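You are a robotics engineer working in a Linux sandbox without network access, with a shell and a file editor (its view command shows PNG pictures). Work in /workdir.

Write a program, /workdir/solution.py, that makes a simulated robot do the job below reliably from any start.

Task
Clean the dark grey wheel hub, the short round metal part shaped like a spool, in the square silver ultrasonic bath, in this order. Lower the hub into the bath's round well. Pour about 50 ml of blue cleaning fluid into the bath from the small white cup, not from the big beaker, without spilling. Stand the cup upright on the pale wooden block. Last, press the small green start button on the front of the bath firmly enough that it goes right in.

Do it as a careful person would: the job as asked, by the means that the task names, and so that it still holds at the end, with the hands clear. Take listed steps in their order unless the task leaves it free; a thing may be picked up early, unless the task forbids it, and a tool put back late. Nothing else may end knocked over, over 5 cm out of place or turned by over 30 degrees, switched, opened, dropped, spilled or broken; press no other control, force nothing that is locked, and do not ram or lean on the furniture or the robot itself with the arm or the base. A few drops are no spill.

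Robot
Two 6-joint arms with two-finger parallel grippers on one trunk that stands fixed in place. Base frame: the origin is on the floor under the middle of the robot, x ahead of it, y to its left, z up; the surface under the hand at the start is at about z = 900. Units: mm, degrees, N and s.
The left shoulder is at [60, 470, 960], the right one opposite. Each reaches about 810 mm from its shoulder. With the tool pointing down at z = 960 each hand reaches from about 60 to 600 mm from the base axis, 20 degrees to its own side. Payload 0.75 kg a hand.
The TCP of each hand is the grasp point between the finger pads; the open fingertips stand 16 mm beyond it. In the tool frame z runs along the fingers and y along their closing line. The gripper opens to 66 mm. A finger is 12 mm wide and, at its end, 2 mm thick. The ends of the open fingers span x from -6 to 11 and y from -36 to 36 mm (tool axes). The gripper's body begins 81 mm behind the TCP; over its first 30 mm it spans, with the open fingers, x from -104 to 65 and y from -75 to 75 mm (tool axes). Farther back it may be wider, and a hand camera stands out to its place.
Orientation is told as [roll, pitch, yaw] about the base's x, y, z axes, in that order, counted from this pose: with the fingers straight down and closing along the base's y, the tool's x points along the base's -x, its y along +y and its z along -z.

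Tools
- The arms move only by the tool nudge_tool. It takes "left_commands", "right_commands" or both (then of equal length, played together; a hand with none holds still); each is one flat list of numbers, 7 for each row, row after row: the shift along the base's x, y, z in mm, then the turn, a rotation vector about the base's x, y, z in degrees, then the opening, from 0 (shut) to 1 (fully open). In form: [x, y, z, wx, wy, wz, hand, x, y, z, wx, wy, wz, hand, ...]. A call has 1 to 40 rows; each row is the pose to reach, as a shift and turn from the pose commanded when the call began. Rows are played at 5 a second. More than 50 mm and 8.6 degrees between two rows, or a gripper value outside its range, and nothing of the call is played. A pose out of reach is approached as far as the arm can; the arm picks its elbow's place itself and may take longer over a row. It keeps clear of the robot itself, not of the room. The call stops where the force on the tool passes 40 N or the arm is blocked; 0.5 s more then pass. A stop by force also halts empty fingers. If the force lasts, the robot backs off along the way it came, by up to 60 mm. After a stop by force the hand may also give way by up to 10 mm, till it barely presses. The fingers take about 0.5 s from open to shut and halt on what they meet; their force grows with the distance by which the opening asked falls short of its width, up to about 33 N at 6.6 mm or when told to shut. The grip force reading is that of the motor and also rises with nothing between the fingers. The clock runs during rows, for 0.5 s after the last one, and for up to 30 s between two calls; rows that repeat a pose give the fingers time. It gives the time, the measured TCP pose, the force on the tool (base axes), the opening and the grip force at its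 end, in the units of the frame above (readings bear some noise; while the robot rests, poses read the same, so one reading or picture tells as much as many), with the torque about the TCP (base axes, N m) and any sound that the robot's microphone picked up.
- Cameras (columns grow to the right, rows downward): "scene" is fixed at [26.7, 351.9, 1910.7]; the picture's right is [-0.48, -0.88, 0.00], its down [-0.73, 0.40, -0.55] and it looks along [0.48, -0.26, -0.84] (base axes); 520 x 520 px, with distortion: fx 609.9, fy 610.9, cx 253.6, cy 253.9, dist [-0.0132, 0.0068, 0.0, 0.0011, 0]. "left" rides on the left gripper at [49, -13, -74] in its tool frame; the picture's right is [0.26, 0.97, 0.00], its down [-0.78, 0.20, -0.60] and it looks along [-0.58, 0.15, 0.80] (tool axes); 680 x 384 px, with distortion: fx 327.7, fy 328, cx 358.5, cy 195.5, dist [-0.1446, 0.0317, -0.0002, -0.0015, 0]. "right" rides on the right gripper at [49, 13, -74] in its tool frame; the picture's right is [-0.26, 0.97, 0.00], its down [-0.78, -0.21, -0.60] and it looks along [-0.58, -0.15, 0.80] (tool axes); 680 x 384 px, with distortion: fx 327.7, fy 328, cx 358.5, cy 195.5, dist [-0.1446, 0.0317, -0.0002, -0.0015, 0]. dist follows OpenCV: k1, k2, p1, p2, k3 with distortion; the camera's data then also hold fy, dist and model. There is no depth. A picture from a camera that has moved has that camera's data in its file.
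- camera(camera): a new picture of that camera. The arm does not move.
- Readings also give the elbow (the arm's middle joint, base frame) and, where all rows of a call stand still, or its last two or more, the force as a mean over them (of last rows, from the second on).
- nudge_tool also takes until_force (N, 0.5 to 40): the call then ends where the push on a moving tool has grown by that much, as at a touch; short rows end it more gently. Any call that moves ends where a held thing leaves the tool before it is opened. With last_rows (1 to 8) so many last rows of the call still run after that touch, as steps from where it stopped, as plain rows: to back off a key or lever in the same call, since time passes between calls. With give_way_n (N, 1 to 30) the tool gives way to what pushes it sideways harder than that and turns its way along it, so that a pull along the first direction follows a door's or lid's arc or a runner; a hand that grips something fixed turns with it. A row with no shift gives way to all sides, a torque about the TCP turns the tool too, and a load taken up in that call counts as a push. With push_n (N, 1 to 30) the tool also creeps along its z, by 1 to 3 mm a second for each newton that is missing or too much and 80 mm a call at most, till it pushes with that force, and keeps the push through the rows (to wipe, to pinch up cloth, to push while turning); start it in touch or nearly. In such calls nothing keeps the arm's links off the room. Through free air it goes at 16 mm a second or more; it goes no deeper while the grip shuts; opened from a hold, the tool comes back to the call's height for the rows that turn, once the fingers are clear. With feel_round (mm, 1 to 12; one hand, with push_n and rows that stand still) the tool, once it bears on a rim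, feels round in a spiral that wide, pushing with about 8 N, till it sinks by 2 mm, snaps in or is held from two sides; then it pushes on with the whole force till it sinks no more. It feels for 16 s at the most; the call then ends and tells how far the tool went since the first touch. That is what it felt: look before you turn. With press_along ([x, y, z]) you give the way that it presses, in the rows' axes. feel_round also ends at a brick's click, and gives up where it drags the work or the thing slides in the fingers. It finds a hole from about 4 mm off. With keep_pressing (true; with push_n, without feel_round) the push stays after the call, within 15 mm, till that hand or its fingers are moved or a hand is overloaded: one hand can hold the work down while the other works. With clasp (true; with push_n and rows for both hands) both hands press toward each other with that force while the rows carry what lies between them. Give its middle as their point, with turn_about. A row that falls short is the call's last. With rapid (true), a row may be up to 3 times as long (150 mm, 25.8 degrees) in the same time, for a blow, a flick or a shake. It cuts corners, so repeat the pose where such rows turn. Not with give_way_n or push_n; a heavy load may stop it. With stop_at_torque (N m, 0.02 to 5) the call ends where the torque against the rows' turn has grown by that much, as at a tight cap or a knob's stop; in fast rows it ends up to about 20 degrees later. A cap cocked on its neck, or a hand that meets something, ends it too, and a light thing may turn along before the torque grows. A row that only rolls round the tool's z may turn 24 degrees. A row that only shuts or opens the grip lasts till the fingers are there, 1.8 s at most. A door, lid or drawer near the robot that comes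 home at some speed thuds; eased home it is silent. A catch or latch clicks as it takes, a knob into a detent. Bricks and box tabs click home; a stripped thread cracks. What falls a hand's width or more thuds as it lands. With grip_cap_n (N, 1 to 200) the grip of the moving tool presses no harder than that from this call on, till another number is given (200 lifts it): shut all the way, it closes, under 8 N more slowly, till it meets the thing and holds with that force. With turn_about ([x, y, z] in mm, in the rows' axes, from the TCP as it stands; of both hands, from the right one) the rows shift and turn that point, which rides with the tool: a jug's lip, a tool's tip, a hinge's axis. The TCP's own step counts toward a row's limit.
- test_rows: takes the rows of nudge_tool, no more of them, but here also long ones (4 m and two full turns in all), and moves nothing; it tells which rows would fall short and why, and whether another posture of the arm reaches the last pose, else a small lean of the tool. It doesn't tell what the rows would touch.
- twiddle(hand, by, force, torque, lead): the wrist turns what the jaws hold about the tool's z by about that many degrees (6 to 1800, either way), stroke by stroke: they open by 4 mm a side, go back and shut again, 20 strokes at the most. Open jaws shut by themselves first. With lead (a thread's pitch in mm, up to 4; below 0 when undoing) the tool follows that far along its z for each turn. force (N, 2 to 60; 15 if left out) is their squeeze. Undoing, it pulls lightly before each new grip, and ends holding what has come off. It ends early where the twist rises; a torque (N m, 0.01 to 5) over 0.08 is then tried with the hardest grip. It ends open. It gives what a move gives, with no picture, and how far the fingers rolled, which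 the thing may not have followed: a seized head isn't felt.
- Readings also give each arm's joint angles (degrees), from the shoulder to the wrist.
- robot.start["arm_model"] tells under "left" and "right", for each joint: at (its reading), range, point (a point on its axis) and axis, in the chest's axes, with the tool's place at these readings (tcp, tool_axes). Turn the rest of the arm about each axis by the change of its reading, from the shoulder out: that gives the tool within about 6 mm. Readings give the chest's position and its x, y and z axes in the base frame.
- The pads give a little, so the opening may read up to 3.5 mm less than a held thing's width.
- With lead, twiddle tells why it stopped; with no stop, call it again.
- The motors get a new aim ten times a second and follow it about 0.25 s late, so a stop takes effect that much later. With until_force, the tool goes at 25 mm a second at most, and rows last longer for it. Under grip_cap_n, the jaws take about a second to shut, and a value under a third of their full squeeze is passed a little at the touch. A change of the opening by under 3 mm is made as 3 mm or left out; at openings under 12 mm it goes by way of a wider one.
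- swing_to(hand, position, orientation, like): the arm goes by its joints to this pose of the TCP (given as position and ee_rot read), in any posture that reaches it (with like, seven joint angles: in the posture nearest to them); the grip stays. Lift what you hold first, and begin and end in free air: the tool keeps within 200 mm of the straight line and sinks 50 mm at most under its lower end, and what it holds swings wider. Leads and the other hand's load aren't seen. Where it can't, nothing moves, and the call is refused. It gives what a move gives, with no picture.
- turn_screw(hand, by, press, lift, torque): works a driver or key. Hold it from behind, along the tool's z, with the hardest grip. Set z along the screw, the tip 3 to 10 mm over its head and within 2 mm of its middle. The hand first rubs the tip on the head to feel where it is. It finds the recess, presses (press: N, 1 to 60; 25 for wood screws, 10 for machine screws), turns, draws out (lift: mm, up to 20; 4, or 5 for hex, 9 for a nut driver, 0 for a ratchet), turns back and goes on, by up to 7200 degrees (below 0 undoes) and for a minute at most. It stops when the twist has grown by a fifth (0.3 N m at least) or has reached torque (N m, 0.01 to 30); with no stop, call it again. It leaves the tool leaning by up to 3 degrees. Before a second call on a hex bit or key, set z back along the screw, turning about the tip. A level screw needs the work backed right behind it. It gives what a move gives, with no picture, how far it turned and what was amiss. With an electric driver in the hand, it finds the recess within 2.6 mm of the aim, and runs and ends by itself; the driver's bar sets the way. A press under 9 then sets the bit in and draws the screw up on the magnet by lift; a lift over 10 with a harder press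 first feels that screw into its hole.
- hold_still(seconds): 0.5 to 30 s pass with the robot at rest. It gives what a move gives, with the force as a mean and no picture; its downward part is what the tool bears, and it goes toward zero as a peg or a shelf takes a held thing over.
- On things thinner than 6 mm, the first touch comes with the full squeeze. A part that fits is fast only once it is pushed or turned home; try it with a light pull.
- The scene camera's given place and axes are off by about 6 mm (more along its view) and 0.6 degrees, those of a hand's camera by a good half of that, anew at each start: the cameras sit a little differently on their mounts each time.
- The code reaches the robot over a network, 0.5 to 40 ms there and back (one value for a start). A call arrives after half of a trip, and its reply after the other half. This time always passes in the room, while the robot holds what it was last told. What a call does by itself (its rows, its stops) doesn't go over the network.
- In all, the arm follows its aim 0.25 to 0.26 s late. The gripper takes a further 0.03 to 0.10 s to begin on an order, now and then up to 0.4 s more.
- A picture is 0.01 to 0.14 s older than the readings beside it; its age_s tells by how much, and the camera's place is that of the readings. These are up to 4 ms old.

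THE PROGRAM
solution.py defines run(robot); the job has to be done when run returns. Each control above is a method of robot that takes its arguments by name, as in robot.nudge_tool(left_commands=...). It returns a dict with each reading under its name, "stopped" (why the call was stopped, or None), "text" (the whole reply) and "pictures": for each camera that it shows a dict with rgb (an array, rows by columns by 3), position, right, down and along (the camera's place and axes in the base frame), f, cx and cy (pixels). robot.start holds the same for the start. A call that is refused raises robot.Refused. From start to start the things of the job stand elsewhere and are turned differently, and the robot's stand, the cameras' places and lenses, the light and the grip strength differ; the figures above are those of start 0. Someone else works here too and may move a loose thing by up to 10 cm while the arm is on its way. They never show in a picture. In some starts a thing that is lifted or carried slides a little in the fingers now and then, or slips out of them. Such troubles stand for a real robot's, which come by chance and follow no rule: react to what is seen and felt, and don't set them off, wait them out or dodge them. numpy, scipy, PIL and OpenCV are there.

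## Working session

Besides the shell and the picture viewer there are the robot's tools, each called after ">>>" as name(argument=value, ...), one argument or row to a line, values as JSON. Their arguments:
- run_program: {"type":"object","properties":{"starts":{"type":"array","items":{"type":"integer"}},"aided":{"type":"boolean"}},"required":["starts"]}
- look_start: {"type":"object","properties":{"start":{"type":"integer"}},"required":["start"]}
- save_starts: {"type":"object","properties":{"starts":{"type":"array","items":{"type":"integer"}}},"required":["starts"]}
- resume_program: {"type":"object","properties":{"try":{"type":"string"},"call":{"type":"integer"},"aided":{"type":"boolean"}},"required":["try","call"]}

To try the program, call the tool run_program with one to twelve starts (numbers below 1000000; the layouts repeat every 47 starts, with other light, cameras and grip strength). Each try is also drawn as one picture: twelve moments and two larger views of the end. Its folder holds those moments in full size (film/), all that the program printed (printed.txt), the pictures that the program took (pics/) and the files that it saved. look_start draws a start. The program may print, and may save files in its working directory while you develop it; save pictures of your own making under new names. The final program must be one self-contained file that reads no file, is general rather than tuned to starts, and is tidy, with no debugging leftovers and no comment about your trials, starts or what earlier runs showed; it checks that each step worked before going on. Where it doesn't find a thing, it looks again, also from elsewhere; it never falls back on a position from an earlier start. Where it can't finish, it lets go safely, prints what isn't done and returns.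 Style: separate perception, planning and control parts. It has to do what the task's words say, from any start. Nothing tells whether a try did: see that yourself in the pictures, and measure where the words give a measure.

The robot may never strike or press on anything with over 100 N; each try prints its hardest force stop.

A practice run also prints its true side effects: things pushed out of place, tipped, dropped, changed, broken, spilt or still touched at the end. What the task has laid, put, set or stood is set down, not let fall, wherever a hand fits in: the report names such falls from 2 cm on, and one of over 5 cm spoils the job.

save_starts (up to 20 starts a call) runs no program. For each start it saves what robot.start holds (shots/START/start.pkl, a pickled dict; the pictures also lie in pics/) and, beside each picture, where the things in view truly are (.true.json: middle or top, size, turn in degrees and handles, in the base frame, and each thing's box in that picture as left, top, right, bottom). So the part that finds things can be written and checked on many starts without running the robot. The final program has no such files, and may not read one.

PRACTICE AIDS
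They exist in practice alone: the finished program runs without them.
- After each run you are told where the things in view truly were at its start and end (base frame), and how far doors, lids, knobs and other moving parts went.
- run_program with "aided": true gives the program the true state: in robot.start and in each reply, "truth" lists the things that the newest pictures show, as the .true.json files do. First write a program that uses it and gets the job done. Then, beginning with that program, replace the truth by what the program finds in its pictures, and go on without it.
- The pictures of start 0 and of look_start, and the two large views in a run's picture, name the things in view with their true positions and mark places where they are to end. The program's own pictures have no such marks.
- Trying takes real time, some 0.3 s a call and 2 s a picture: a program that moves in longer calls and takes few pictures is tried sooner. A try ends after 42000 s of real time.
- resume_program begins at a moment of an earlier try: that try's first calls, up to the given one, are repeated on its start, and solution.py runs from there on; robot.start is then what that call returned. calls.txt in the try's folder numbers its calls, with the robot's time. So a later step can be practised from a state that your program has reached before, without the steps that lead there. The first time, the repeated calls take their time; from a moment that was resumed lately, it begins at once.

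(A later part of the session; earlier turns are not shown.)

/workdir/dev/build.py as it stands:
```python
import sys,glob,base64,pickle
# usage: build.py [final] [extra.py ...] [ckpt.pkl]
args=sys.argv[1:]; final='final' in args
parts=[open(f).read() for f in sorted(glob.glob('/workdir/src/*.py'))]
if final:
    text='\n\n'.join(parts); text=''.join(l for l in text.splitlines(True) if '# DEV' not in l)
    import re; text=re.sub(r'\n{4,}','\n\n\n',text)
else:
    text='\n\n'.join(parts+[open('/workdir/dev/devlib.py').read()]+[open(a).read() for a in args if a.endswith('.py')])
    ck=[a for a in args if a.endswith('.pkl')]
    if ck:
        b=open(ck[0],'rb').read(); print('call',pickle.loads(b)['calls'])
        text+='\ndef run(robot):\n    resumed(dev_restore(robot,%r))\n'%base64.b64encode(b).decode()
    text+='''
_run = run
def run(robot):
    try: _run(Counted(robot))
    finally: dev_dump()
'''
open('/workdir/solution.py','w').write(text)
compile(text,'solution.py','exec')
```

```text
truly, at the start (base frame, mm): wheel hub with a proud bearing middle [301.0, 226.0, 922.0], turned 96.0 degrees; ultrasonic bath middle [634.0, 307.0, 970.0], turned -96.0 degrees; degreaser cup middle [400.0, 132.0, 935.0], turned 147.0 degrees; pine offcut middle [316.0, -22.0, 917.0], turned 175.0 degrees; ultrasonic bath start button middle [521.0, 254.0, 935.0], slid to -0.0 (shut 0.0, open 4.0); beaker of cleaning fluid middle [418.0, 430.0, 965.0], turned 90.0 degrees; tarnished brass strip middle [279.0, -415.0, 906.0], turned 90.0 degrees; oily rag middle [320.0, 344.0, 902.0], its own corners [[375.0, 317.0, 901.0], [373.0, 317.0, 903.0], [265.0, 319.0, 903.0], [266.0, 319.0, 901.0]], 72% lying open; red charger lead middle [401.0, 615.0, 908.0]; greasy sprocket middle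 [310.0, -650.0, 901.0], turned 90.0 degrees; red charger clip middle [438.0, 660.0, 946.0], turned 90.0 degrees; hub bearing middle [301.0, 226.0, 950.0], slid to 0.0 (shut 0.0, open 9.0); rusty steel bar middle [338.0, -200.0, 906.0], turned -90.0 degrees; car charger dial middle [597.0, 658.0, 975.0], turned to 0.0 degrees (shut 0.0, open 140.0); black charger lead middle [401.0, 785.0, 908.0]; bench polisher switch middle [565.0, -200.0, 934.0], turned to -14.0 degrees (shut -14.0, open 14.0)
truly, at the end (base frame, mm): wheel hub with a proud bearing middle [645.0, 340.0, 996.0], turned 170.0 degrees; ultrasonic bath middle [637.0, 307.0, 970.0], turned -95.0 degrees; degreaser cup middle [317.0, -19.0, 969.0], turned 140.0 degrees; pine offcut middle [316.0, -22.0, 917.0], turned 175.0 degrees; ultrasonic bath start button middle [526.0, 251.0, 935.0], slid to -0.0 (shut 0.0, open 4.0); beaker of cleaning fluid middle [418.0, 430.0, 965.0], turned 90.0 degrees; hub bearing middle [645.0, 340.0, 1024.0], slid to 0.0 (shut 0.0, open 9.0); oily rag middle [320.0, 344.0, 902.0], its own corners [[375.0, 317.0, 901.0], [373.0, 317.0, 903.0], [265.0, 319.0, 903.0], [266.0, 319.0, 901.0]], 72% lying open; tarnished brass strip middle [279.0, -415.0, 906.0], turned 90.0 degrees; rusty steel bar middle [338.0, -200.0, 906.0], turned -90.0 degrees; ultrasonic bath cord middle [810.0, 247.0, 938.0]; ultrasonic bath plug middle [837.0, 200.0, 1080.0], turned -90.0 degrees; bench polisher switch middle [565.0, -200.0, 934.0], turned to -14.0 degrees (shut -14.0, open 14.0); red charger lead middle [401.0, 615.0, 908.0]; wire wheel and mop middle [638.0, -200.0, 1030.0], turned to 0.0 degrees (shut 0.0, open 360.0); red charger clip middle [438.0, 660.0, 946.0], turned 90.0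 degrees
truly, parts that move: ultrasonic bath start button slides from 0 (shut) to 4 (open) mm: -0 at the start, -0 to 4 on the way, -0 at the end; hub bearing slides from 0 (shut) to 9 (open) mm: 0 at the start, 0 to 0 on the way, 0 at the end; car charger dial turns from 0 (shut) to 140 (open) degrees: 0 at the start, 0 to 0 on the way, 0 at the end; bench polisher switch turns from -14 (shut) to 14 (open) degrees: -14 at the start, -14 to -14 on the way, -14 at the end; bell strips drawer slides from 0 (shut) to 115 (open) mm: 0 at the start, 0 to 0 on the way, 0 at the end; earth strips drawer slides from 0 (shut) to 115 (open) mm: 0 at the start, 0 to 0 on the way, 0 at the end; wire wheel and mop turns from 0 (shut) to 360 (open) degrees: 0 at the start, 0 to 0 on the way, 0 at the end; speaker strips drawer slides from 0 (shut) to 115 (open) mm: 0 at the start, 0 to 0 on the way, 0 at the end
Done: hub in the well, 50 ml poured, cup on the block, start button pressed.

start 4017: the program ran to its end; ended at 130 s after 88 calls; force stops 1, the hardest at 40 N; side effects: none; picture: runs/052_start4017/film.png
truly, at the start (base frame, mm): wheel hub with a proud bearing middle [260.0, 89.0, 922.0], turned 4.0 degrees; ultrasonic bath middle [579.0, 98.0, 970.0], turned -110.0 degrees; degreaser cup middle [389.0, 85.0, 935.0], turned 31.0 degrees; pine offcut middle [279.0, -66.0, 917.0], turned 150.0 degrees; ultrasonic bath start button middle [457.0, 73.0, 935.0], slid to -0.0 (shut 0.0, open 4.0); beaker of cleaning fluid middle [418.0, 380.0, 965.0], turned 90.0 degrees; tarnished brass strip middle [279.0, -465.0, 906.0], turned 90.0 degrees; red charger lead middle [401.0, 565.0, 908.0]; red charger clip middle [438.0, 610.0,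 946.0], turned 90.0 degrees; oily rag middle [320.0, 294.0, 902.0], its own corners [[375.0, 267.0, 901.0], [373.0, 267.0, 903.0], [265.0, 269.0, 903.0], [266.0, 269.0, 901.0]], 72% lying open; rusty steel bar middle [338.0, -250.0, 906.0], turned -90.0 degrees; greasy sprocket middle [310.0, -700.0, 901.0], turned 90.0 degrees; car charger dial middle [597.0, 608.0, 975.0], turned to 0.0 degrees (shut 0.0, open 140.0); black charger lead middle [401.0, 735.0, 908.0]; bench polisher switch middle [565.0, -250.0, 934.0], turned to -14.0 degrees (shut -14.0, open 14.0); wire wheel and mop middle [638.0, -250.0, 1030.0], turned to 0.0 degrees (shut 0.0, open 360.0)
truly, at the end (base frame, mm): wheel hub with a proud bearing middle [605.0, 127.0, 996.0], turned 35.0 degrees; ultrasonic bath middle [582.0, 97.0, 970.0], turned -109.0 degrees; degreaser cup middle [278.0, -66.0, 969.0], turned 5.0 degrees; pine offcut middle [279.0, -66.0, 917.0], turned 150.0 degrees; ultrasonic bath start button middle [461.0, 69.0, 935.0], slid to -0.0 (shut 0.0, open 4.0); hub bearing middle [605.0, 127.0, 1024.0], slid to 0.0 (shut 0.0, open 9.0); oily rag middle [320.0, 294.0, 902.0], its own corners [[375.0, 267.0, 901.0], [373.0, 267.0, 903.0], [265.0, 269.0, 903.0], [266.0, 269.0, 901.0]], 72% lying open; beaker of cleaning fluid middle [418.0, 380.0, 965.0], turned 90.0 degrees; tarnished brass strip middle [279.0, -465.0, 906.0], turned 90.0 degrees; rusty steel bar middle [338.0, -250.0, 906.0], turned -90.0 degrees; ultrasonic bath cord middle [771.0, 99.0, 945.0]; bench polisher switch middle [565.0, -250.0, 934.0], turned to -14.0 degrees (shut -14.0, open 14.0); wire wheel and mop middle [638.0, -250.0, 1030.0], turned to 0.0 degrees (shut 0.0, open 360.0); ultrasonic bath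 plug middle [837.0, 150.0, 1080.0], turned -90.0 degrees
truly, parts that move: ultrasonic bath start button slides from 0 (shut) to 4 (open) mm: -0 at the start, -0 to 4 on the way, -0 at the end; car charger dial turns from 0 (shut) to 140 (open) degrees: 0 at the start, 0 to 0 on the way, 0 at the end; bench polisher switch turns from -14 (shut) to 14 (open) degrees: -14 at the start, -14 to -14 on the way, -14 at the end; wire wheel and mop turns from 0 (shut) to 360 (open) degrees: 0 at the start, 0 to 0 on the way, 0 at the end; hub bearing slides from 0 (shut) to 9 (open) mm: 0 at the start, 0 to 0 on the way, 0 at the end; speaker strips drawer slides from 0 (shut) to 115 (open) mm: 0 at the start, 0 to 0 on the way, 0 at the end; drill chuck turns from 0 (shut) to 360 (open) degrees: 0 at the start, 0 to 0 on the way, 0 at the end; lamp strips drawer slides from 0 (shut) to 115 (open) mm: 0 at the start, 0 to 0 on the way, 0 at the end
Done: hub in the well, 52 ml poured, cup on the block, start button pressed.

start 4021: the program ran to its end; ended at 215 s after 169 calls; force stops 0; side effects: none; picture: runs/052_start4021/film.png
truly, at the start (base frame, mm): wheel hub with a proud bearing middle [369.0, 74.0, 922.0], turned 96.0 degrees; ultrasonic bath middle [708.0, 172.0, 970.0], turned -114.0 degrees; degreaser cup middle [501.0, 80.0, 935.0], turned -15.0 degrees; pine offcut middle [364.0, -85.0, 917.0], turned 97.0 degrees; ultrasonic bath start button middle [584.0, 156.0, 935.0], slid to -0.0 (shut 0.0, open 4.0); tarnished brass strip middle [329.0, -515.0, 906.0], turned 90.0 degrees; red charger clip middle [488.0, 560.0, 946.0], turned 90.0 degrees; red charger lead middle [451.0, 515.0, 908.0]; beaker of cleaning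 fluid middle [468.0, 330.0, 965.0], turned 90.0 degrees; rusty steel bar middle [388.0, -300.0, 906.0], turned -90.0 degrees; black charger clip middle [488.0, 640.0, 946.0], turned 90.0 degrees; oily rag middle [370.0, 244.0, 902.0], its own corners [[425.0, 217.0, 901.0], [423.0, 217.0, 903.0], [315.0, 219.0, 903.0], [316.0, 219.0, 901.0]], 72% lying open; black charger lead middle [451.0, 685.0, 908.0]; greasy sprocket middle [360.0, -750.0, 901.0], turned 90.0 degrees; car charger dial middle [647.0, 558.0, 975.0], turned to 0.0 degrees (shut 0.0, open 140.0); bench polisher switch middle [615.0, -300.0, 934.0], turned to -14.0 degrees (shut -14.0, open 14.0)
truly, at the end (base frame, mm): wheel hub with a proud bearing middle [685.0, 196.0, 996.0], turned 133.0 degrees; ultrasonic bath middle [708.0, 172.0, 970.0], turned -114.0 degrees; degreaser cup middle [501.0, 80.0, 935.0], turned -15.0 degrees; pine offcut middle [364.0, -85.0, 917.0], turned 97.0 degrees; ultrasonic bath start button middle [584.0, 156.0, 935.0], slid to -0.0 (shut 0.0, open 4.0); oily rag middle [370.0, 244.0, 902.0], its own corners [[425.0, 217.0, 901.0], [423.0, 217.0, 903.0], [315.0, 219.0, 903.0], [316.0, 219.0, 901.0]], 72% lying open; beaker of cleaning fluid middle [468.0, 330.0, 965.0], turned 90.0 degrees; hub bearing middle [685.0, 196.0, 1024.0], slid to 0.0 (shut 0.0, open 9.0); rusty steel bar middle [388.0, -300.0, 906.0], turned -90.0 degrees; tarnished brass strip middle [329.0, -515.0, 906.0], turned 90.0 degrees; red charger lead middle [451.0, 515.0, 908.0]; bench polisher switch middle [615.0, -300.0, 934.0], turned to -14.0 degrees (shut -14.0, open 14.0); ultrasonic bath cord middle [867.0, 101.0, 940.0]; wire wheel and mop middle [688.0, -300.0, 1030.0], turned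 to 0.0 degrees (shut 0.0, open 360.0)
truly, parts that move: ultrasonic bath start button slides from 0 (shut) to 4 (open) mm: -0 at the start, -0 to -0 on the way, -0 at the end; car charger dial turns from 0 (shut) to 140 (open) degrees: 0 at the start, 0 to 0 on the way, 0 at the end; bench polisher switch turns from -14 (shut) to 14 (open) degrees: -14 at the start, -14 to -14 on the way, -14 at the end; wire wheel and mop turns from 0 (shut) to 360 (open) degrees: 0 at the start, 0 to 0 on the way, 0 at the end; hub bearing slides from 0 (shut) to 9 (open) mm: 0 at the start, 0 to 0 on the way, 0 at the end; bell strips drawer slides from 0 (shut) to 115 (open) mm: 0 at the start, 0 to 0 on the way, 0 at the end; earth strips drawer slides from 0 (shut) to 115 (open) mm: 0 at the start, 0 to 0 on the way, 0 at the end; earth relays drawer slides from 0 (shut) to 115 (open) mm: 0 at the start, 0 to 0 on the way, 0 at the end
Setback: the cup is no longer where it was
Setback: the cup is no longer where it was
Setback: the cup is no longer where it was
Setback: the cup is no longer where it was
Setback: the cup is no longer where it was
Not done: pour the fluid; stand the cup on the block; press the start button

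start 4025: the program ran to its end; ended at 142 s after 98 calls; force stops 1, the hardest at 40 N; side effects: none; picture: runs/052_start4025/film.png
truly, at the start (base frame, mm): wheel hub with a proud bearing middle [345.0, 171.0, 922.0], turned -84.0 degrees; ultrasonic bath middle [698.0, 168.0, 970.0], turned -102.0 degrees; degreaser cup middle [352.0, 262.0, 935.0], turned 179.0 degrees; pine offcut middle [438.0, 1.0, 917.0], turned -80.0 degrees; ultrasonic bath start button middle [580.0, 127.0, 935.0], slid to -0.0 (shut 0.0, open 4.0); tarnished brass strip middle [329.0, -415.0, 906.0], turned 90.0 degrees; beaker of cleaning fluid middle [468.0, 430.0, 965.0], turned 90.0 degrees; oily rag middle [370.0, 344.0, 902.0], its own corners [[425.0, 317.0, 901.0], [423.0, 317.0, 903.0], [315.0, 319.0, 903.0], [316.0, 319.0, 901.0]], 72% lying open; greasy sprocket middle [360.0, -650.0, 901.0], turned 90.0 degrees; red charger lead middle [451.0, 615.0, 908.0]; red charger clip middle [488.0, 660.0, 946.0], turned 90.0 degrees; hub bearing middle [345.0, 171.0, 950.0], slid to 0.0 (shut 0.0, open 9.0); rusty steel bar middle [388.0, -200.0, 906.0], turned -90.0 degrees; black charger clip middle [488.0, 740.0, 946.0], turned 90.0 degrees; black charger lead middle [451.0, 785.0, 908.0]; drill chuck middle [568.0, -800.0, 1243.0], turned to 0.0 degrees (shut 0.0, open 360.0)
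truly, at the end (base frame, mm): wheel hub with a proud bearing middle [691.0, 199.0, 996.0], turned 29.0 degrees; ultrasonic bath middle [702.0, 167.0, 970.0], turned -101.0 degrees; degreaser cup middle [441.0, 2.0, 969.0], turned 164.0 degrees; pine offcut middle [438.0, 1.0, 917.0], turned -80.0 degrees; ultrasonic bath start button middle [585.0, 123.0, 935.0], slid to -0.0 (shut 0.0, open 4.0); hub bearing middle [691.0, 199.0, 1024.0], slid to 0.0 (shut 0.0, open 9.0); tarnished brass strip middle [329.0, -415.0, 906.0], turned 90.0 degrees; oily rag middle [370.0, 344.0, 902.0], its own corners [[425.0, 317.0, 901.0], [423.0, 317.0, 903.0], [315.0, 319.0, 903.0], [316.0, 319.0, 901.0]], 72% lying open; beaker of cleaning fluid middle [468.0, 430.0, 965.0], turned 90.0 degrees; rusty steel bar middle [388.0, -200.0, 906.0], turned -90.0 degrees; ultrasonic bath cord middle [865.0, 168.0, 943.0]; ultrasonic bath plug middle [887.0, 200.0, 1080.0], turned -90.0 degrees; bench polisher switch middle [615.0, -200.0, 934.0], turned to -14.0 degrees (shut -14.0, open 14.0); wire wheel and mop middle [688.0, -200.0, 1030.0], turned to 0.0 degrees (shut 0.0, open 360.0); greasy sprocket middle [360.0, -650.0, 901.0], turned 90.0 degrees; speaker strips drawer middle [817.0, 148.0, 1323.0], slid to 0.0 (shut 0.0, open 115.0)
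truly, parts that move: ultrasonic bath start button slides from 0 (shut) to 4 (open) mm: -0 at the start, -0 to 4 on the way, -0 at the end; hub bearing slides from 0 (shut) to 9 (open) mm: 0 at the start, 0 to 0 on the way, 0 at the end; drill chuck turns from 0 (shut) to 360 (open) degrees: 0 at the start, 0 to 0 on the way, 0 at the end; earth strips drawer slides from 0 (shut) to 115 (open) mm: 0 at the start, 0 to 0 on the way, 0 at the end; speaker strips drawer slides from 0 (shut) to 115 (open) mm: 0 at the start, 0 to 0 on the way, 0 at the end; bell strips drawer slides from 0 (shut) to 115 (open) mm: 0 at the start, 0 to 0 on the way, 0 at the end; car charger dial turns from 0 (shut) to 140 (open) degrees: 0 at the start, 0 to 0 on the way, 0 at the end; bench polisher switch turns from -14 (shut) to 14 (open) degrees: -14 at the start, -14 to -14 on the way, -14 at the end
Done: hub in the well, 47 ml poured, cup on the block, start button pressed.

start 4029: the program ran to its end; ended at 168 s after 118 calls; force stops 0; side effects: none; picture: runs/052_start4029/film.png
truly, at the start (base frame, mm): wheel hub with a proud bearing middle [270.0, 69.0, 922.0], turned 79.0 degrees; ultrasonic bath middle [714.0, 202.0, 970.0], turned -108.0 degrees; degreaser cup middle [404.0, 134.0, 935.0], turned -170.0 degrees; pine offcut middle [397.0, -95.0, 917.0], turned 62.0 degrees; ultrasonic bath start button middle [593.0, 173.0, 935.0], slid to -0.0 (shut 0.0, open 4.0); tarnished brass strip middle [279.0, -515.0, 906.0], turned 90.0 degrees; red charger clip middle [438.0, 560.0, 946.0], turned 90.0 degrees; beaker of cleaning fluid middle [418.0, 330.0, 965.0], turned 90.0 degrees; red charger lead middle [401.0, 515.0, 908.0]; rusty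 steel bar middle [338.0, -300.0, 906.0], turned -90.0 degrees; oily rag middle [320.0, 244.0, 902.0], its own corners [[375.0, 217.0, 901.0], [373.0, 217.0, 903.0], [265.0, 219.0, 903.0], [266.0, 219.0, 901.0]], 72% lying open; black charger lead middle [401.0, 685.0, 908.0]; car charger dial middle [597.0, 558.0, 975.0], turned to 0.0 degrees (shut 0.0, open 140.0); greasy sprocket middle [310.0, -750.0, 901.0], turned 90.0 degrees; bench polisher switch middle [565.0, -300.0, 934.0], turned to -14.0 degrees (shut -14.0, open 14.0); wire wheel and mop middle [638.0, -300.0, 1030.0], turned to 0.0 degrees (shut 0.0, open 360.0)
truly, at the end (base frame, mm): wheel hub with a proud bearing middle [685.0, 190.0, 996.0], turned 158.0 degrees; ultrasonic bath middle [720.0, 200.0, 970.0], turned -106.0 degrees; degreaser cup middle [395.0, -93.0, 969.0], turned 168.0 degrees; pine offcut middle [396.0, -94.0, 917.0], turned 62.0 degrees; ultrasonic bath start button middle [600.0, 167.0, 935.0], slid to -0.0 (shut 0.0, open 4.0); hub bearing middle [685.0, 190.0, 1024.0], slid to 0.0 (shut 0.0, open 9.0); beaker of cleaning fluid middle [418.0, 330.0, 965.0], turned 90.0 degrees; oily rag middle [320.0, 244.0, 902.0], its own corners [[375.0, 217.0, 901.0], [373.0, 217.0, 903.0], [265.0, 219.0, 903.0], [266.0, 219.0, 901.0]], 72% lying open; rusty steel bar middle [338.0, -300.0, 906.0], turned -90.0 degrees; tarnished brass strip middle [279.0, -515.0, 906.0], turned 90.0 degrees; ultrasonic bath plug middle [837.0, 100.0, 1080.0], turned -90.0 degrees; ultrasonic bath cord middle [834.0, 141.0, 947.0]; bench polisher switch middle [565.0, -300.0, 934.0], turned to -14.0 degrees (shut -14.0, open 14.0); wire wheel and mop middle [638.0, -300.0, 1030.0], turned to 0.0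 degrees (shut 0.0, open 360.0); earth strips drawer middle [767.0, 162.0, 1323.0], slid to 0.0 (shut 0.0, open 115.0); red charger lead middle [401.0, 515.0, 908.0]
truly, parts that move: ultrasonic bath start button slides from 0 (shut) to 4 (open) mm: -0 at the start, -0 to 4 on the way, -0 at the end; car charger dial turns from 0 (shut) to 140 (open) degrees: 0 at the start, 0 to 0 on the way, 0 at the end; bench polisher switch turns from -14 (shut) to 14 (open) degrees: -14 at the start, -14 to -14 on the way, -14 at the end; wire wheel and mop turns from 0 (shut) to 360 (open) degrees: 0 at the start, 0 to 0 on the way, 0 at the end; bell strips drawer slides from 0 (shut) to 115 (open) mm: 0 at the start, 0 to 0 on the way, 0 at the end; earth strips drawer slides from 0 (shut) to 115 (open) mm: 0 at the start, 0 to 0 on the way, 0 at the end; trailer strips drawer slides from 0 (shut) to 115 (open) mm: 0 at the start, 0 to 0 on the way, 0 at the end; hub bearing slides from 0 (shut) to 9 (open) mm: 0 at the start, 0 to 0 on the way, 0 at the end
Done: hub in the well, 48 ml poured, cup on the block, start button pressed.

start 4033: the program ran to its end; ended at 160 s after 109 calls; force stops 0; side effects: none; picture: runs/052_start4033/film.png
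truly, at the start (base frame, mm): wheel hub with a proud bearing middle [350.0, 171.0, 922.0], turned -14.0 degrees; ultrasonic bath middle [666.0, 250.0, 970.0], turned -90.0 degrees; degreaser cup middle [519.0, 74.0, 935.0], turned -122.0 degrees; pine offcut middle [342.0, -19.0, 917.0], turned -141.0 degrees; ultrasonic bath start button middle [560.0, 185.0, 935.0], slid to -0.0 (shut 0.0, open 4.0); tarnished brass strip middle [329.0, -415.0, 906.0], turned 90.0 degrees; beaker of cleaning fluid middle [468.0, 430.0, 965.0], turned 90.0 degrees; oily rag middle [370.0, 344.0, 902.0], its own corners [[425.0, 317.0, 901.0], [423.0, 317.0, 903.0], [315.0, 319.0, 903.0], [316.0, 319.0, 901.0]], 72% lying open; greasy sprocket middle [360.0, -650.0, 901.0], turned 90.0 degrees; red charger lead middle [451.0, 615.0, 908.0]; red charger clip middle [488.0, 660.0, 946.0], turned 90.0 degrees; hub bearing middle [350.0, 171.0, 950.0], slid to 0.0 (shut 0.0, open 9.0); rusty steel bar middle [388.0, -200.0, 906.0], turned -90.0 degrees; black charger clip middle [488.0, 740.0, 946.0], turned 90.0 degrees; black charger lead middle [451.0, 785.0, 908.0]; car charger dial middle [647.0, 658.0, 975.0], turned to 0.0 degrees (shut 0.0, open 140.0)
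truly, at the end (base frame, mm): wheel hub with a proud bearing middle [678.0, 283.0, 996.0], turned 7.0 degrees; ultrasonic bath middle [668.0, 250.0, 970.0], turned -89.0 degrees; degreaser cup middle [337.0, -21.0, 969.0], turned -140.0 degrees; pine offcut middle [342.0, -19.0, 917.0], turned -141.0 degrees; ultrasonic bath start button middle [563.0, 184.0, 935.0], slid to -0.0 (shut 0.0, open 4.0); hub bearing middle [678.0, 283.0, 1024.0], slid to 0.0 (shut 0.0, open 9.0); oily rag middle [370.0, 344.0, 902.0], its own corners [[425.0, 317.0, 901.0], [423.0, 317.0, 903.0], [315.0, 319.0, 903.0], [316.0, 319.0, 901.0]], 72% lying open; beaker of cleaning fluid middle [468.0, 430.0, 965.0], turned 90.0 degrees; tarnished brass strip middle [329.0, -415.0, 906.0], turned 90.0 degrees; rusty steel bar middle [388.0, -200.0, 906.0], turned -90.0 degrees; ultrasonic bath cord middle [849.0, 225.0, 938.0]; wire wheel and mop middle [688.0, -200.0, 1030.0], turned to 0.0 degrees (shut 0.0, open 360.0); bench polisher switch middle [615.0, -200.0, 934.0], turned to -14.0 degrees (shut -14.0, open 14.0); ultrasonic bath plug middle [887.0, 200.0, 1080.0], turned -90.0 degrees; greasy sprocket middle [360.0, -650.0, 901.0], turned 90.0 degrees; speaker strips drawer middle [817.0, 148.0, 1323.0], slid to 0.0 (shut 0.0, open 115.0)
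truly, parts that move: ultrasonic bath start button slides from 0 (shut) to 4 (open) mm: -0 at the start, -0 to 4 on the way, -0 at the end; hub bearing slides from 0 (shut) to 9 (open) mm: 0 at the start, 0 to 0 on the way, 0 at the end; car charger dial turns from 0 (shut) to 140 (open) degrees: 0 at the start, 0 to 0 on the way, 0 at the end; drill chuck turns from 0 (shut) to 360 (open) degrees: 0 at the start, 0 to 0 on the way, 0 at the end; earth strips drawer slides from 0 (shut) to 115 (open) mm: 0 at the start, 0 to 0 on the way, 0 at the end; bell strips drawer slides from 0 (shut) to 115 (open) mm: 0 at the start, 0 to 0 on the way, 0 at the end; wire wheel and mop turns from 0 (shut) to 360 (open) degrees: 0 at the start, 0 to 0 on the way, 0 at the end; bench polisher switch turns from -14 (shut) to 14 (open) degrees: -14 at the start, -14 to -14 on the way, -14 at the end
Setback: the hub is no longer where it was
Done: hub in the well, 49 ml poured, cup on the block, start button pressed.

start 4037: the program ran to its end; ended at 133 s after 93 calls; force stops 0; side effects: none; picture: runs/052_start4037/film.png
truly, at the start (base frame, mm): wheel hub with a proud bearing middle [283.0, -77.0, 922.0], turned 112.0 degrees; ultrasonic bath middle [608.0, 91.0, 970.0], turned -93.0 degrees; degreaser cup middle [416.0, 12.0, 935.0], turned 161.0 degrees; pine offcut middle [266.0, -227.0, 917.0], turned 102.0 degrees; ultrasonic bath start button middle [499.0, 31.0, 935.0], slid to -0.0 (shut 0.0, open 4.0); black charger clip middle [438.0, 490.0, 946.0], turned 90.0 degrees; rusty steel bar middle [338.0, -450.0, 906.0], turned -90.0 degrees; red charger clip middle [438.0, 410.0, 946.0], turned 90.0 degrees; black charger lead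 middle [401.0, 535.0, 908.0]; red charger lead middle [401.0, 365.0, 908.0]; tarnished brass strip middle [279.0, -665.0, 906.0], turned 90.0 degrees; bench polisher switch middle [565.0, -450.0, 934.0], turned to -14.0 degrees (shut -14.0, open 14.0); car charger dial middle [597.0, 408.0, 975.0], turned to 0.0 degrees (shut 0.0, open 140.0); wire wheel and mop middle [638.0, -450.0, 1030.0], turned to 0.0 degrees (shut 0.0, open 360.0); beaker of cleaning fluid middle [418.0, 180.0, 965.0], turned 90.0 degrees; car battery charger middle [678.0, 450.0, 983.0], turned -90.0 degrees
truly, at the end (base frame, mm): wheel hub with a proud bearing middle [589.0, 59.0, 996.0], turned 122.0 degrees; ultrasonic bath middle [625.0, 87.0, 970.0], turned -93.0 degrees; degreaser cup middle [263.0, -209.0, 969.0], turned 115.0 degrees; pine offcut middle [266.0, -227.0, 917.0], turned 102.0 degrees; ultrasonic bath start button middle [516.0, 27.0, 935.0], slid to -0.0 (shut 0.0, open 4.0); hub bearing middle [589.0, 59.0, 1024.0], slid to 0.0 (shut 0.0, open 9.0); beaker of cleaning fluid middle [418.0, 180.0, 965.0], turned 90.0 degrees; oily rag middle [320.0, 94.0, 902.0], its own corners [[375.0, 67.0, 901.0], [373.0, 67.0, 903.0], [265.0, 69.0, 903.0], [266.0, 69.0, 901.0]], 72% lying open; rusty steel bar middle [338.0, -450.0, 906.0], turned -90.0 degrees; bench polisher switch middle [565.0, -450.0, 934.0], turned to -14.0 degrees (shut -14.0, open 14.0); wire wheel and mop middle [638.0, -450.0, 1030.0], turned to 0.0 degrees (shut 0.0, open 360.0); red charger lead middle [401.0, 365.0, 908.0]; ultrasonic bath cord middle [802.0, 14.0, 940.0]; tarnished brass strip middle [279.0, -665.0, 906.0], turned 90.0 degrees; ultrasonic bath plug middle [837.0, -50.0, 1080.0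], turned -90.0 degrees; red charger clip middle [438.0, 410.0, 946.0], turned 90.0 degrees
truly, parts that move: ultrasonic bath start button slides from 0 (shut) to 4 (open) mm: -0 at the start, -0 to 4 on the way, -0 at the end; bench polisher switch turns from -14 (shut) to 14 (open) degrees: -14 at the start, -14 to -14 on the way, -14 at the end; car charger dial turns from 0 (shut) to 140 (open) degrees: 0 at the start, 0 to 0 on the way, 0 at the end; wire wheel and mop turns from 0 (shut) to 360 (open) degrees: 0 at the start, 0 to 0 on the way, 0 at the end; hub bearing slides from 0 (shut) to 9 (open) mm: 0 at the start, 0 to 0 on the way, 0 at the end; bell strips drawer slides from 0 (shut) to 115 (open) mm: 0 at the start, 0 to 0 on the way, 0 at the end; earth strips drawer slides from 0 (shut) to 115 (open) mm: 0 at the start, 0 to 0 on the way, 0 at the end; earth relays drawer slides from 0 (shut) to 115 (open) mm: 0 at the start, 0 to 0 on the way, 0 at the end
Done: hub in the well, 50 ml poured, cup on the block, start button pressed.

start 4041: the program ran to its end; ended at 147 s after 104 calls; force stops 0; side effects: none; picture: runs/052_start4041/film.png
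truly, at the start (base frame, mm): wheel hub with a proud bearing middle [266.0, -3.0, 922.0], turned 79.0 degrees; ultrasonic bath middle [612.0, -110.0, 970.0], turned -110.0 degrees; degreaser cup middle [409.0, 2.0, 935.0], turned -55.0 degrees; pine offcut middle [418.0, -153.0, 917.0], turned -86.0 degrees; ultrasonic bath start button middle [490.0, -135.0, 935.0], slid to -0.0 (shut 0.0, open 4.0); black charger clip middle [438.0, 490.0, 946.0], turned 90.0 degrees; rusty steel bar middle [338.0, -450.0, 906.0], turned -90.0 degrees; red charger clip middle [438.0, 410.0, 946.0], turned 90.0 degrees; black charger lead middle [401.0, 535.0, 908.0]; red charger lead middle [401.0, 365.0, 908.0]; tarnished brass strip middle [279.0, -665.0, 906.0], turned 90.0 degrees; bench polisher switch middle [565.0, -450.0, 934.0], turned to -14.0 degrees (shut -14.0, open 14.0); car charger dial middle [597.0, 408.0, 975.0], turned to 0.0 degrees (shut 0.0, open 140.0); wire wheel and mop middle [638.0, -450.0, 1030.0], turned to 0.0 degrees (shut 0.0, open 360.0); beaker of cleaning fluid middle [418.0, 180.0, 965.0], turned 90.0 degrees; car battery charger middle [678.0, 450.0, 983.0], turned -90.0 degrees
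truly, at the end (base frame, mm): wheel hub with a proud bearing middle [590.0, -83.0, 996.0], turned 59.0 degrees; ultrasonic bath middle [612.0, -110.0, 970.0], turned -110.0 degrees; degreaser cup middle [432.0, -185.0, 969.0], turned -37.0 degrees; pine offcut middle [418.0, -153.0, 917.0], turned -86.0 degrees; ultrasonic bath start button middle [490.0, -135.0, 935.0], slid to -0.0 (shut 0.0, open 4.0); hub bearing middle [590.0, -83.0, 1024.0], slid to 0.0 (shut 0.0, open 9.0); red charger clip middle [438.0, 410.0, 946.0], turned 90.0 degrees; red charger lead middle [401.0, 365.0, 908.0]; oily rag middle [320.0, 94.0, 902.0], its own corners [[375.0, 67.0, 901.0], [373.0, 67.0, 903.0], [265.0, 69.0, 903.0], [266.0, 69.0, 901.0]], 72% lying open; beaker of cleaning fluid middle [418.0, 180.0, 965.0], turned 90.0 degrees; car charger dial middle [597.0, 408.0, 975.0], turned to 0.0 degrees (shut 0.0, open 140.0); ultrasonic bath cord middle [789.0, -107.0, 946.0]; rusty steel bar middle [338.0, -450.0, 906.0], turned -90.0 degrees; bench polisher switch middle [565.0, -450.0, 934.0], turned to -14.0 degrees (shut -14.0, open 14.0); wire wheel and mop middle [638.0, -450.0, 1030.0], turned to 0.0 degrees (shut 0.0, open 360.0); ultrasonic bath plug middle [837.0, -50.0, 1080.0], turned -90.0 degrees
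truly, parts that move: ultrasonic bath start button slides from 0 (shut) to 4 (open) mm: -0 at the start, -0 to 4 on the way, -0 at the end; bench polisher switch turns from -14 (shut) to 14 (open) degrees: -14 at the start, -14 to -14 on the way, -14 at the end; car charger dial turns from 0 (shut) to 140 (open) degrees: 0 at the start, 0 to 0 on the way, 0 at the end; wire wheel and mop turns from 0 (shut) to 360 (open) degrees: 0 at the start, 0 to 0 on the way, 0 at the end; hub bearing slides from 0 (shut) to 9 (open) mm: 0 at the start, 0 to 0 on the way, 0 at the end; speaker strips drawer slides from 0 (shut) to 115 (open) mm: 0 at the start, 0 to 0 on the way, 0 at the end; earth strips drawer slides from 0 (shut) to 115 (open) mm: 0 at the start, 0 to 0 on the way, 0 at the end; lamp strips drawer slides from 0 (shut) to 115 (open) mm: 0 at the start, 0 to 0 on the way, 0 at the end
Done: hub in the well, 52 ml poured, cup on the block, start button pressed.

start 4045: the program ran to its end; ended at 181 s after 130 calls; force stops 0; side effects: none; picture: runs/052_start4045/film.png
truly, at the start (base frame, mm): wheel hub with a proud bearing middle [308.0, 50.0, 922.0], turned 142.0 degrees; ultrasonic bath middle [697.0, 195.0, 970.0], turned -95.0 degrees; degreaser cup middle [413.0, 79.0, 935.0], turned 157.0 degrees; pine offcut middle [369.0, -111.0, 917.0], turned -96.0 degrees; ultrasonic bath start button middle [585.0, 139.0, 935.0], slid to -0.0 (shut 0.0, open 4.0); tarnished brass strip middle [329.0, -515.0, 906.0], turned 90.0 degrees; red charger clip middle [488.0, 560.0, 946.0], turned 90.0 degrees; red charger lead middle [451.0, 515.0, 908.0]; beaker of cleaning fluid middle [468.0, 330.0, 965.0], turned 90.0 degrees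; rusty steel bar middle [388.0, -300.0, 906.0], turned -90.0 degrees; black charger clip middle [488.0, 640.0, 946.0], turned 90.0 degrees; oily rag middle [370.0, 244.0, 902.0], its own corners [[425.0, 217.0, 901.0], [423.0, 217.0, 903.0], [315.0, 219.0, 903.0], [316.0, 219.0, 901.0]], 72% lying open; black charger lead middle [451.0, 685.0, 908.0]; greasy sprocket middle [360.0, -750.0, 901.0], turned 90.0 degrees; car charger dial middle [647.0, 558.0, 975.0], turned to 0.0 degrees (shut 0.0, open 140.0); bench polisher switch middle [615.0, -300.0, 934.0], turned to -14.0 degrees (shut -14.0, open 14.0)
truly, at the end (base frame, mm): wheel hub with a proud bearing middle [685.0, 214.0, 996.0], turned 153.0 degrees; ultrasonic bath middle [700.0, 195.0, 970.0], turned -94.0 degrees; degreaser cup middle [360.0, -115.0, 969.0], turned 136.0 degrees; pine offcut middle [369.0, -111.0, 917.0], turned -96.0 degrees; ultrasonic bath start button middle [590.0, 137.0, 935.0], slid to -0.0 (shut 0.0, open 4.0); hub bearing middle [685.0, 214.0, 1024.0], slid to 0.0 (shut 0.0, open 9.0); beaker of cleaning fluid middle [468.0, 330.0, 965.0], turned 90.0 degrees; oily rag middle [370.0, 244.0, 902.0], its own corners [[425.0, 217.0, 901.0], [423.0, 217.0, 903.0], [315.0, 219.0, 903.0], [316.0, 219.0, 901.0]], 72% lying open; rusty steel bar middle [388.0, -300.0, 906.0], turned -90.0 degrees; tarnished brass strip middle [329.0, -515.0, 906.0], turned 90.0 degrees; ultrasonic bath plug middle [887.0, 100.0, 1080.0], turned -90.0 degrees; ultrasonic bath cord middle [868.0, 141.0, 938.0]; bench polisher switch middle [615.0, -300.0, 934.0], turned to -14.0 degrees (shut -14.0, open 14.0); earth strip middle [810.0, 176.0, 1315.0], turned -95.0 degrees; wire wheel and mop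 middle [688.0, -300.0, 1030.0], turned to 0.0 degrees (shut 0.0, open 360.0); red charger lead middle [451.0, 515.0, 908.0]
truly, parts that move: ultrasonic bath start button slides from 0 (shut) to 4 (open) mm: -0 at the start, -0 to 4 on the way, -0 at the end; car charger dial turns from 0 (shut) to 140 (open) degrees: 0 at the start, 0 to 0 on the way, 0 at the end; bench polisher switch turns from -14 (shut) to 14 (open) degrees: -14 at the start, -14 to -14 on the way, -14 at the end; wire wheel and mop turns from 0 (shut) to 360 (open) degrees: 0 at the start, 0 to 0 on the way, 0 at the end; hub bearing slides from 0 (shut) to 9 (open) mm: 0 at the start, 0 to 0 on the way, 0 at the end; bell strips drawer slides from 0 (shut) to 115 (open) mm: 0 at the start, 0 to 0 on the way, 0 at the end; earth strips drawer slides from 0 (shut) to 115 (open) mm: 0 at the start, 0 to 0 on the way, 0 at the end; speaker strips drawer slides from 0 (shut) to 115 (open) mm: 0 at the start, 0 to 0 on the way, 0 at the end
Done: hub in the well, 52 ml poured, cup on the block, start button pressed.
```

```bash
cd /workdir && python3 dev/build.py && ls runs/052_start4021/pics/*.png | xargs -n1 basename | tr '\n' ' '; grep -n "^def \|^class " src/b_percep.py | tr '\n' ';' | cut -c1-2500
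```

```text
000_left.png 000_right.png 000_scene.png 002_scene.png 005_left.png 007_left.png 008_right.png 012_left.png 013_right.png 016_left.png 017_left.png 019_left.png 026_left.png 031_left.png 036_left.png 046_left.png 050_left.png 052_left.png 055_left.png 056_right.png 059_left.png 065_left.png 067_left.png 068_right.png 071_left.png 072_right.png 075_left.png 078_left.png 080_left.png 083_left.png 087_left.png 091_left.png 092_right.png 094_left.png 095_right.png 098_left.png 101_left.png 103_left.png 106_left.png 109_left.png 113_left.png 114_right.png 116_left.png 117_right.png 120_left.png 122_left.png 125_left.png 131_left.png 140_left.png 143_left.png 144_right.png 147_left.png 148_right.png 150_left.png 154_left.png 157_left.png 163_left.png 167_left.png 171_left.png 172_right.png 174_left.png 175_right.png 178_left.png 180_left.png 182_left.png 188_left.png 195_left.png 13:class View:;83:def ring(radius, z, mix, count=36):;89:def line(start, end, mix, count):;95:def reversed_edge(edge):;99:def facing(edge, eye, taper=0.0):;105:def cone_sides(foot_radius, foot_z, top_radius, top_z, eye, mix, count):;116:def passes_at(points, eye, z):;123:def hub_outline(eye):;142:def placed(pose, outline):;146:def lying_hub_outline(eye):;158:def vessel_outline(eye, foot_radius, rim_radius, height):;168:def cup_outline(eye):;172:def beaker_outline(eye):;176:def box_sides(half, eye):;183:def block_outline(eye):;195:def button_outline(eye):;203:def bath_outline(eye):;223:def colours_at(view, pose, points):;228:def any_looks(view, pose):;232:def front_first(view, pose):;237:def bare_metal(view, pose):;243:def bearing_first(view, pose):;254:def wood_colour(view, pose):;262:def white_rim(radius, height):;272:class Shape:;301:class Sighting:;312:def trace(view, pose, outline):;319:def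 nearest_edges(view, pixels, normals, mixes, reach):;338:def fit(view, outline_of, pivot, guess, spread, reach):;367:def edge_scores(view, shape, pose, places, blur):;379:def candidates(view, shape, low, high, heights, yaws, things):;406:def refine(view, shape, guess, spread, reach):;411:def search(view, shape, things, low, high, heights, spread, yaws=None):;419:def best_seen(sightings):;423:def locate(view, shape, things, believed, around, spread, yaws=None):;440:def brightening(before, after, points):;446:def fallen_hub(before, after, things, low, high):;460:def new_in_well(before, after, bath):;469:def locate_held(view, shape, tool, grip):;509:def finger_points(corners, side, opening):;513:def fingers_outline(opening):;523:def locate_fingers(view, tool):;533:def hide_fingers(view, tool, opening):;544:def cup_bore(z):;549:def cup_lining():;556:def fluid_volume(up, level):;566:def volume_kept(tilt):;572:def tilt_keeping(volume):;577:def measure_fluid(view, cup):;
```

>>> run_program(
  starts=[4021,4037],
  aided=true,
)

```text
start 4021: the program ran to its end; ended at 227 s after 178 calls; force stops 0; side effects: none; picture: runs/053_start4021/film.png
truly, at the start (base frame, mm): wheel hub with a proud bearing middle [369.0, 74.0, 922.0], turned 96.0 degrees; ultrasonic bath middle [708.0, 172.0, 970.0], turned -114.0 degrees; degreaser cup middle [501.0, 80.0, 935.0], turned -15.0 degrees; pine offcut middle [364.0, -85.0, 917.0], turned 97.0 degrees; ultrasonic bath start button middle [584.0, 156.0, 935.0], slid to -0.0 (shut 0.0, open 4.0); tarnished brass strip middle [329.0, -515.0, 906.0], turned 90.0 degrees; red charger clip middle [488.0, 560.0, 946.0], turned 90.0 degrees; red charger lead middle [451.0, 515.0, 908.0]; beaker of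 cleaning fluid middle [468.0, 330.0, 965.0], turned 90.0 degrees; rusty steel bar middle [388.0, -300.0, 906.0], turned -90.0 degrees; black charger clip middle [488.0, 640.0, 946.0], turned 90.0 degrees; oily rag middle [370.0, 244.0, 902.0], its own corners [[425.0, 217.0, 901.0], [423.0, 217.0, 903.0], [315.0, 219.0, 903.0], [316.0, 219.0, 901.0]], 72% lying open; black charger lead middle [451.0, 685.0, 908.0]; greasy sprocket middle [360.0, -750.0, 901.0], turned 90.0 degrees; car charger dial middle [647.0, 558.0, 975.0], turned to 0.0 degrees (shut 0.0, open 140.0); bench polisher switch middle [615.0, -300.0, 934.0], turned to -14.0 degrees (shut -14.0, open 14.0)
truly, at the end (base frame, mm): wheel hub with a proud bearing middle [703.0, 199.0, 996.0], turned 135.0 degrees; ultrasonic bath middle [708.0, 172.0, 970.0], turned -114.0 degrees; degreaser cup middle [501.0, 80.0, 935.0], turned -15.0 degrees; pine offcut middle [364.0, -85.0, 917.0], turned 97.0 degrees; ultrasonic bath start button middle [584.0, 156.0, 935.0], slid to -0.0 (shut 0.0, open 4.0); oily rag middle [370.0, 244.0, 902.0], its own corners [[425.0, 217.0, 901.0], [423.0, 217.0, 903.0], [315.0, 219.0, 903.0], [316.0, 219.0, 901.0]], 72% lying open; beaker of cleaning fluid middle [468.0, 330.0, 965.0], turned 90.0 degrees; hub bearing middle [703.0, 199.0, 1024.0], slid to 0.0 (shut 0.0, open 9.0); rusty steel bar middle [388.0, -300.0, 906.0], turned -90.0 degrees; tarnished brass strip middle [329.0, -515.0, 906.0], turned 90.0 degrees; red charger lead middle [451.0, 515.0, 908.0]; bench polisher switch middle [615.0, -300.0, 934.0], turned to -14.0 degrees (shut -14.0, open 14.0); ultrasonic bath cord middle [867.0, 101.0, 940.0]; wire wheel and mop middle [688.0, -300.0, 1030.0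], turned to 0.0 degrees (shut 0.0, open 360.0)
truly, parts that move: ultrasonic bath start button slides from 0 (shut) to 4 (open) mm: -0 at the start, -0 to -0 on the way, -0 at the end; car charger dial turns from 0 (shut) to 140 (open) degrees: 0 at the start, 0 to 0 on the way, 0 at the end; bench polisher switch turns from -14 (shut) to 14 (open) degrees: -14 at the start, -14 to -14 on the way, -14 at the end; wire wheel and mop turns from 0 (shut) to 360 (open) degrees: 0 at the start, 0 to 0 on the way, 0 at the end; hub bearing slides from 0 (shut) to 9 (open) mm: 0 at the start, 0 to 0 on the way, 0 at the end; bell strips drawer slides from 0 (shut) to 115 (open) mm: 0 at the start, 0 to 0 on the way, 0 at the end; earth strips drawer slides from 0 (shut) to 115 (open) mm: 0 at the start, 0 to 0 on the way, 0 at the end; earth relays drawer slides from 0 (shut) to 115 (open) mm: 0 at the start, 0 to 0 on the way, 0 at the end
  closed on 30.0
  closed on 30.4
  closed on 29.2
SETBACK 116.2 the cup is no longer where it was
SETBACK 145.1 the cup is no longer where it was
SETBACK 170.0 the cup is no longer where it was
SETBACK 198.0 the cup is no longer where it was
SETBACK 224.9 the cup is no longer where it was
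NOT DONE pour the fluid

start 4037: the program ran to its end; ended at 170 s after 132 calls; force stops 0; side effects: none; picture: runs/053_start4037/film.png
truly, at the start (base frame, mm): wheel hub with a proud bearing middle [283.0, -77.0, 922.0], turned 112.0 degrees; ultrasonic bath middle [608.0, 91.0, 970.0], turned -93.0 degrees; degreaser cup middle [416.0, 12.0, 935.0], turned 161.0 degrees; pine offcut middle [266.0, -227.0, 917.0], turned 102.0 degrees; ultrasonic bath start button middle [499.0, 31.0, 935.0], slid to -0.0 (shut 0.0, open 4.0); black charger clip middle [438.0, 490.0, 946.0], turned 90.0 degrees; rusty steel bar middle [338.0, -450.0, 906.0], turned -90.0 degrees; red charger clip middle [438.0, 410.0, 946.0], turned 90.0 degrees; black charger lead middle [401.0, 535.0, 908.0]; red charger lead middle [401.0, 365.0, 908.0]; tarnished brass strip middle [279.0, -665.0, 906.0], turned 90.0 degrees; bench polisher switch middle [565.0, -450.0, 934.0], turned to -14.0 degrees (shut -14.0, open 14.0); car charger dial middle [597.0, 408.0, 975.0], turned to 0.0 degrees (shut 0.0, open 140.0); wire wheel and mop middle [638.0, -450.0, 1030.0], turned to 0.0 degrees (shut 0.0, open 360.0); beaker of cleaning fluid middle [418.0, 180.0, 965.0], turned 90.0 degrees; car battery charger middle [678.0, 450.0, 983.0], turned -90.0 degrees
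truly, at the end (base frame, mm): wheel hub with a proud bearing middle [584.0, 59.0, 996.0], turned 120.0 degrees; ultrasonic bath middle [608.0, 91.0, 970.0], turned -92.0 degrees; degreaser cup middle [265.0, -212.0, 969.0], turned 115.0 degrees; pine offcut middle [266.0, -227.0, 917.0], turned 102.0 degrees; ultrasonic bath start button middle [500.0, 30.0, 935.0], slid to -0.0 (shut 0.0, open 4.0); hub bearing middle [584.0, 59.0, 1024.0], slid to 0.0 (shut 0.0, open 9.0); beaker of cleaning fluid middle [418.0, 180.0, 965.0], turned 90.0 degrees; oily rag middle [320.0, 94.0, 902.0], its own corners [[375.0, 67.0, 901.0], [373.0, 67.0, 903.0], [265.0, 69.0, 903.0], [266.0, 69.0, 901.0]], 72% lying open; rusty steel bar middle [338.0, -450.0, 906.0], turned -90.0 degrees; bench polisher switch middle [565.0, -450.0, 934.0], turned to -14.0 degrees (shut -14.0, open 14.0); wire wheel and mop middle [638.0, -450.0, 1030.0], turned to 0.0 degrees (shut 0.0, open 360.0); red charger lead middle [401.0, 365.0, 908.0]; ultrasonic bath cord middle [792.0, 18.0, 942.0]; tarnished brass strip middle [279.0, -665.0, 906.0], turned 90.0 degrees; red charger clip middle [438.0, 410.0, 946.0], turned 90.0 degrees; ultrasonic bath plug middle [837.0, -50.0, 1080.0], turned -90.0 degrees
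truly, parts that move: ultrasonic bath start button slides from 0 (shut) to 4 (open) mm: -0 at the start, -0 to 4 on the way, -0 at the end; bench polisher switch turns from -14 (shut) to 14 (open) degrees: -14 at the start, -14 to -14 on the way, -14 at the end; car charger dial turns from 0 (shut) to 140 (open) degrees: 0 at the start, 0 to 0 on the way, 0 at the end; wire wheel and mop turns from 0 (shut) to 360 (open) degrees: 0 at the start, 0 to 0 on the way, 0 at the end; hub bearing slides from 0 (shut) to 9 (open) mm: 0 at the start, 0 to 0 on the way, 0 at the end; bell strips drawer slides from 0 (shut) to 115 (open) mm: 0 at the start, 0 to 0 on the way, 0 at the end; earth strips drawer slides from 0 (shut) to 115 (open) mm: 0 at the start, 0 to 0 on the way, 0 at the end; earth relays drawer slides from 0 (shut) to 115 (open) mm: 0 at the start, 0 to 0 on the way, 0 at the end
SETBACK 26.3 the hub is no longer where it was
  closed on 31.3
  closed on 29.2
POUR t 148.5 V 98.1 last 62.1
LEFT 47.6 poured 50.5 t 156.1
PRESS 0 [ 1.6 -3.8 -1.4] True [-16.5, 22.0, 0.0] t 167.9
DONE t 169.8
```

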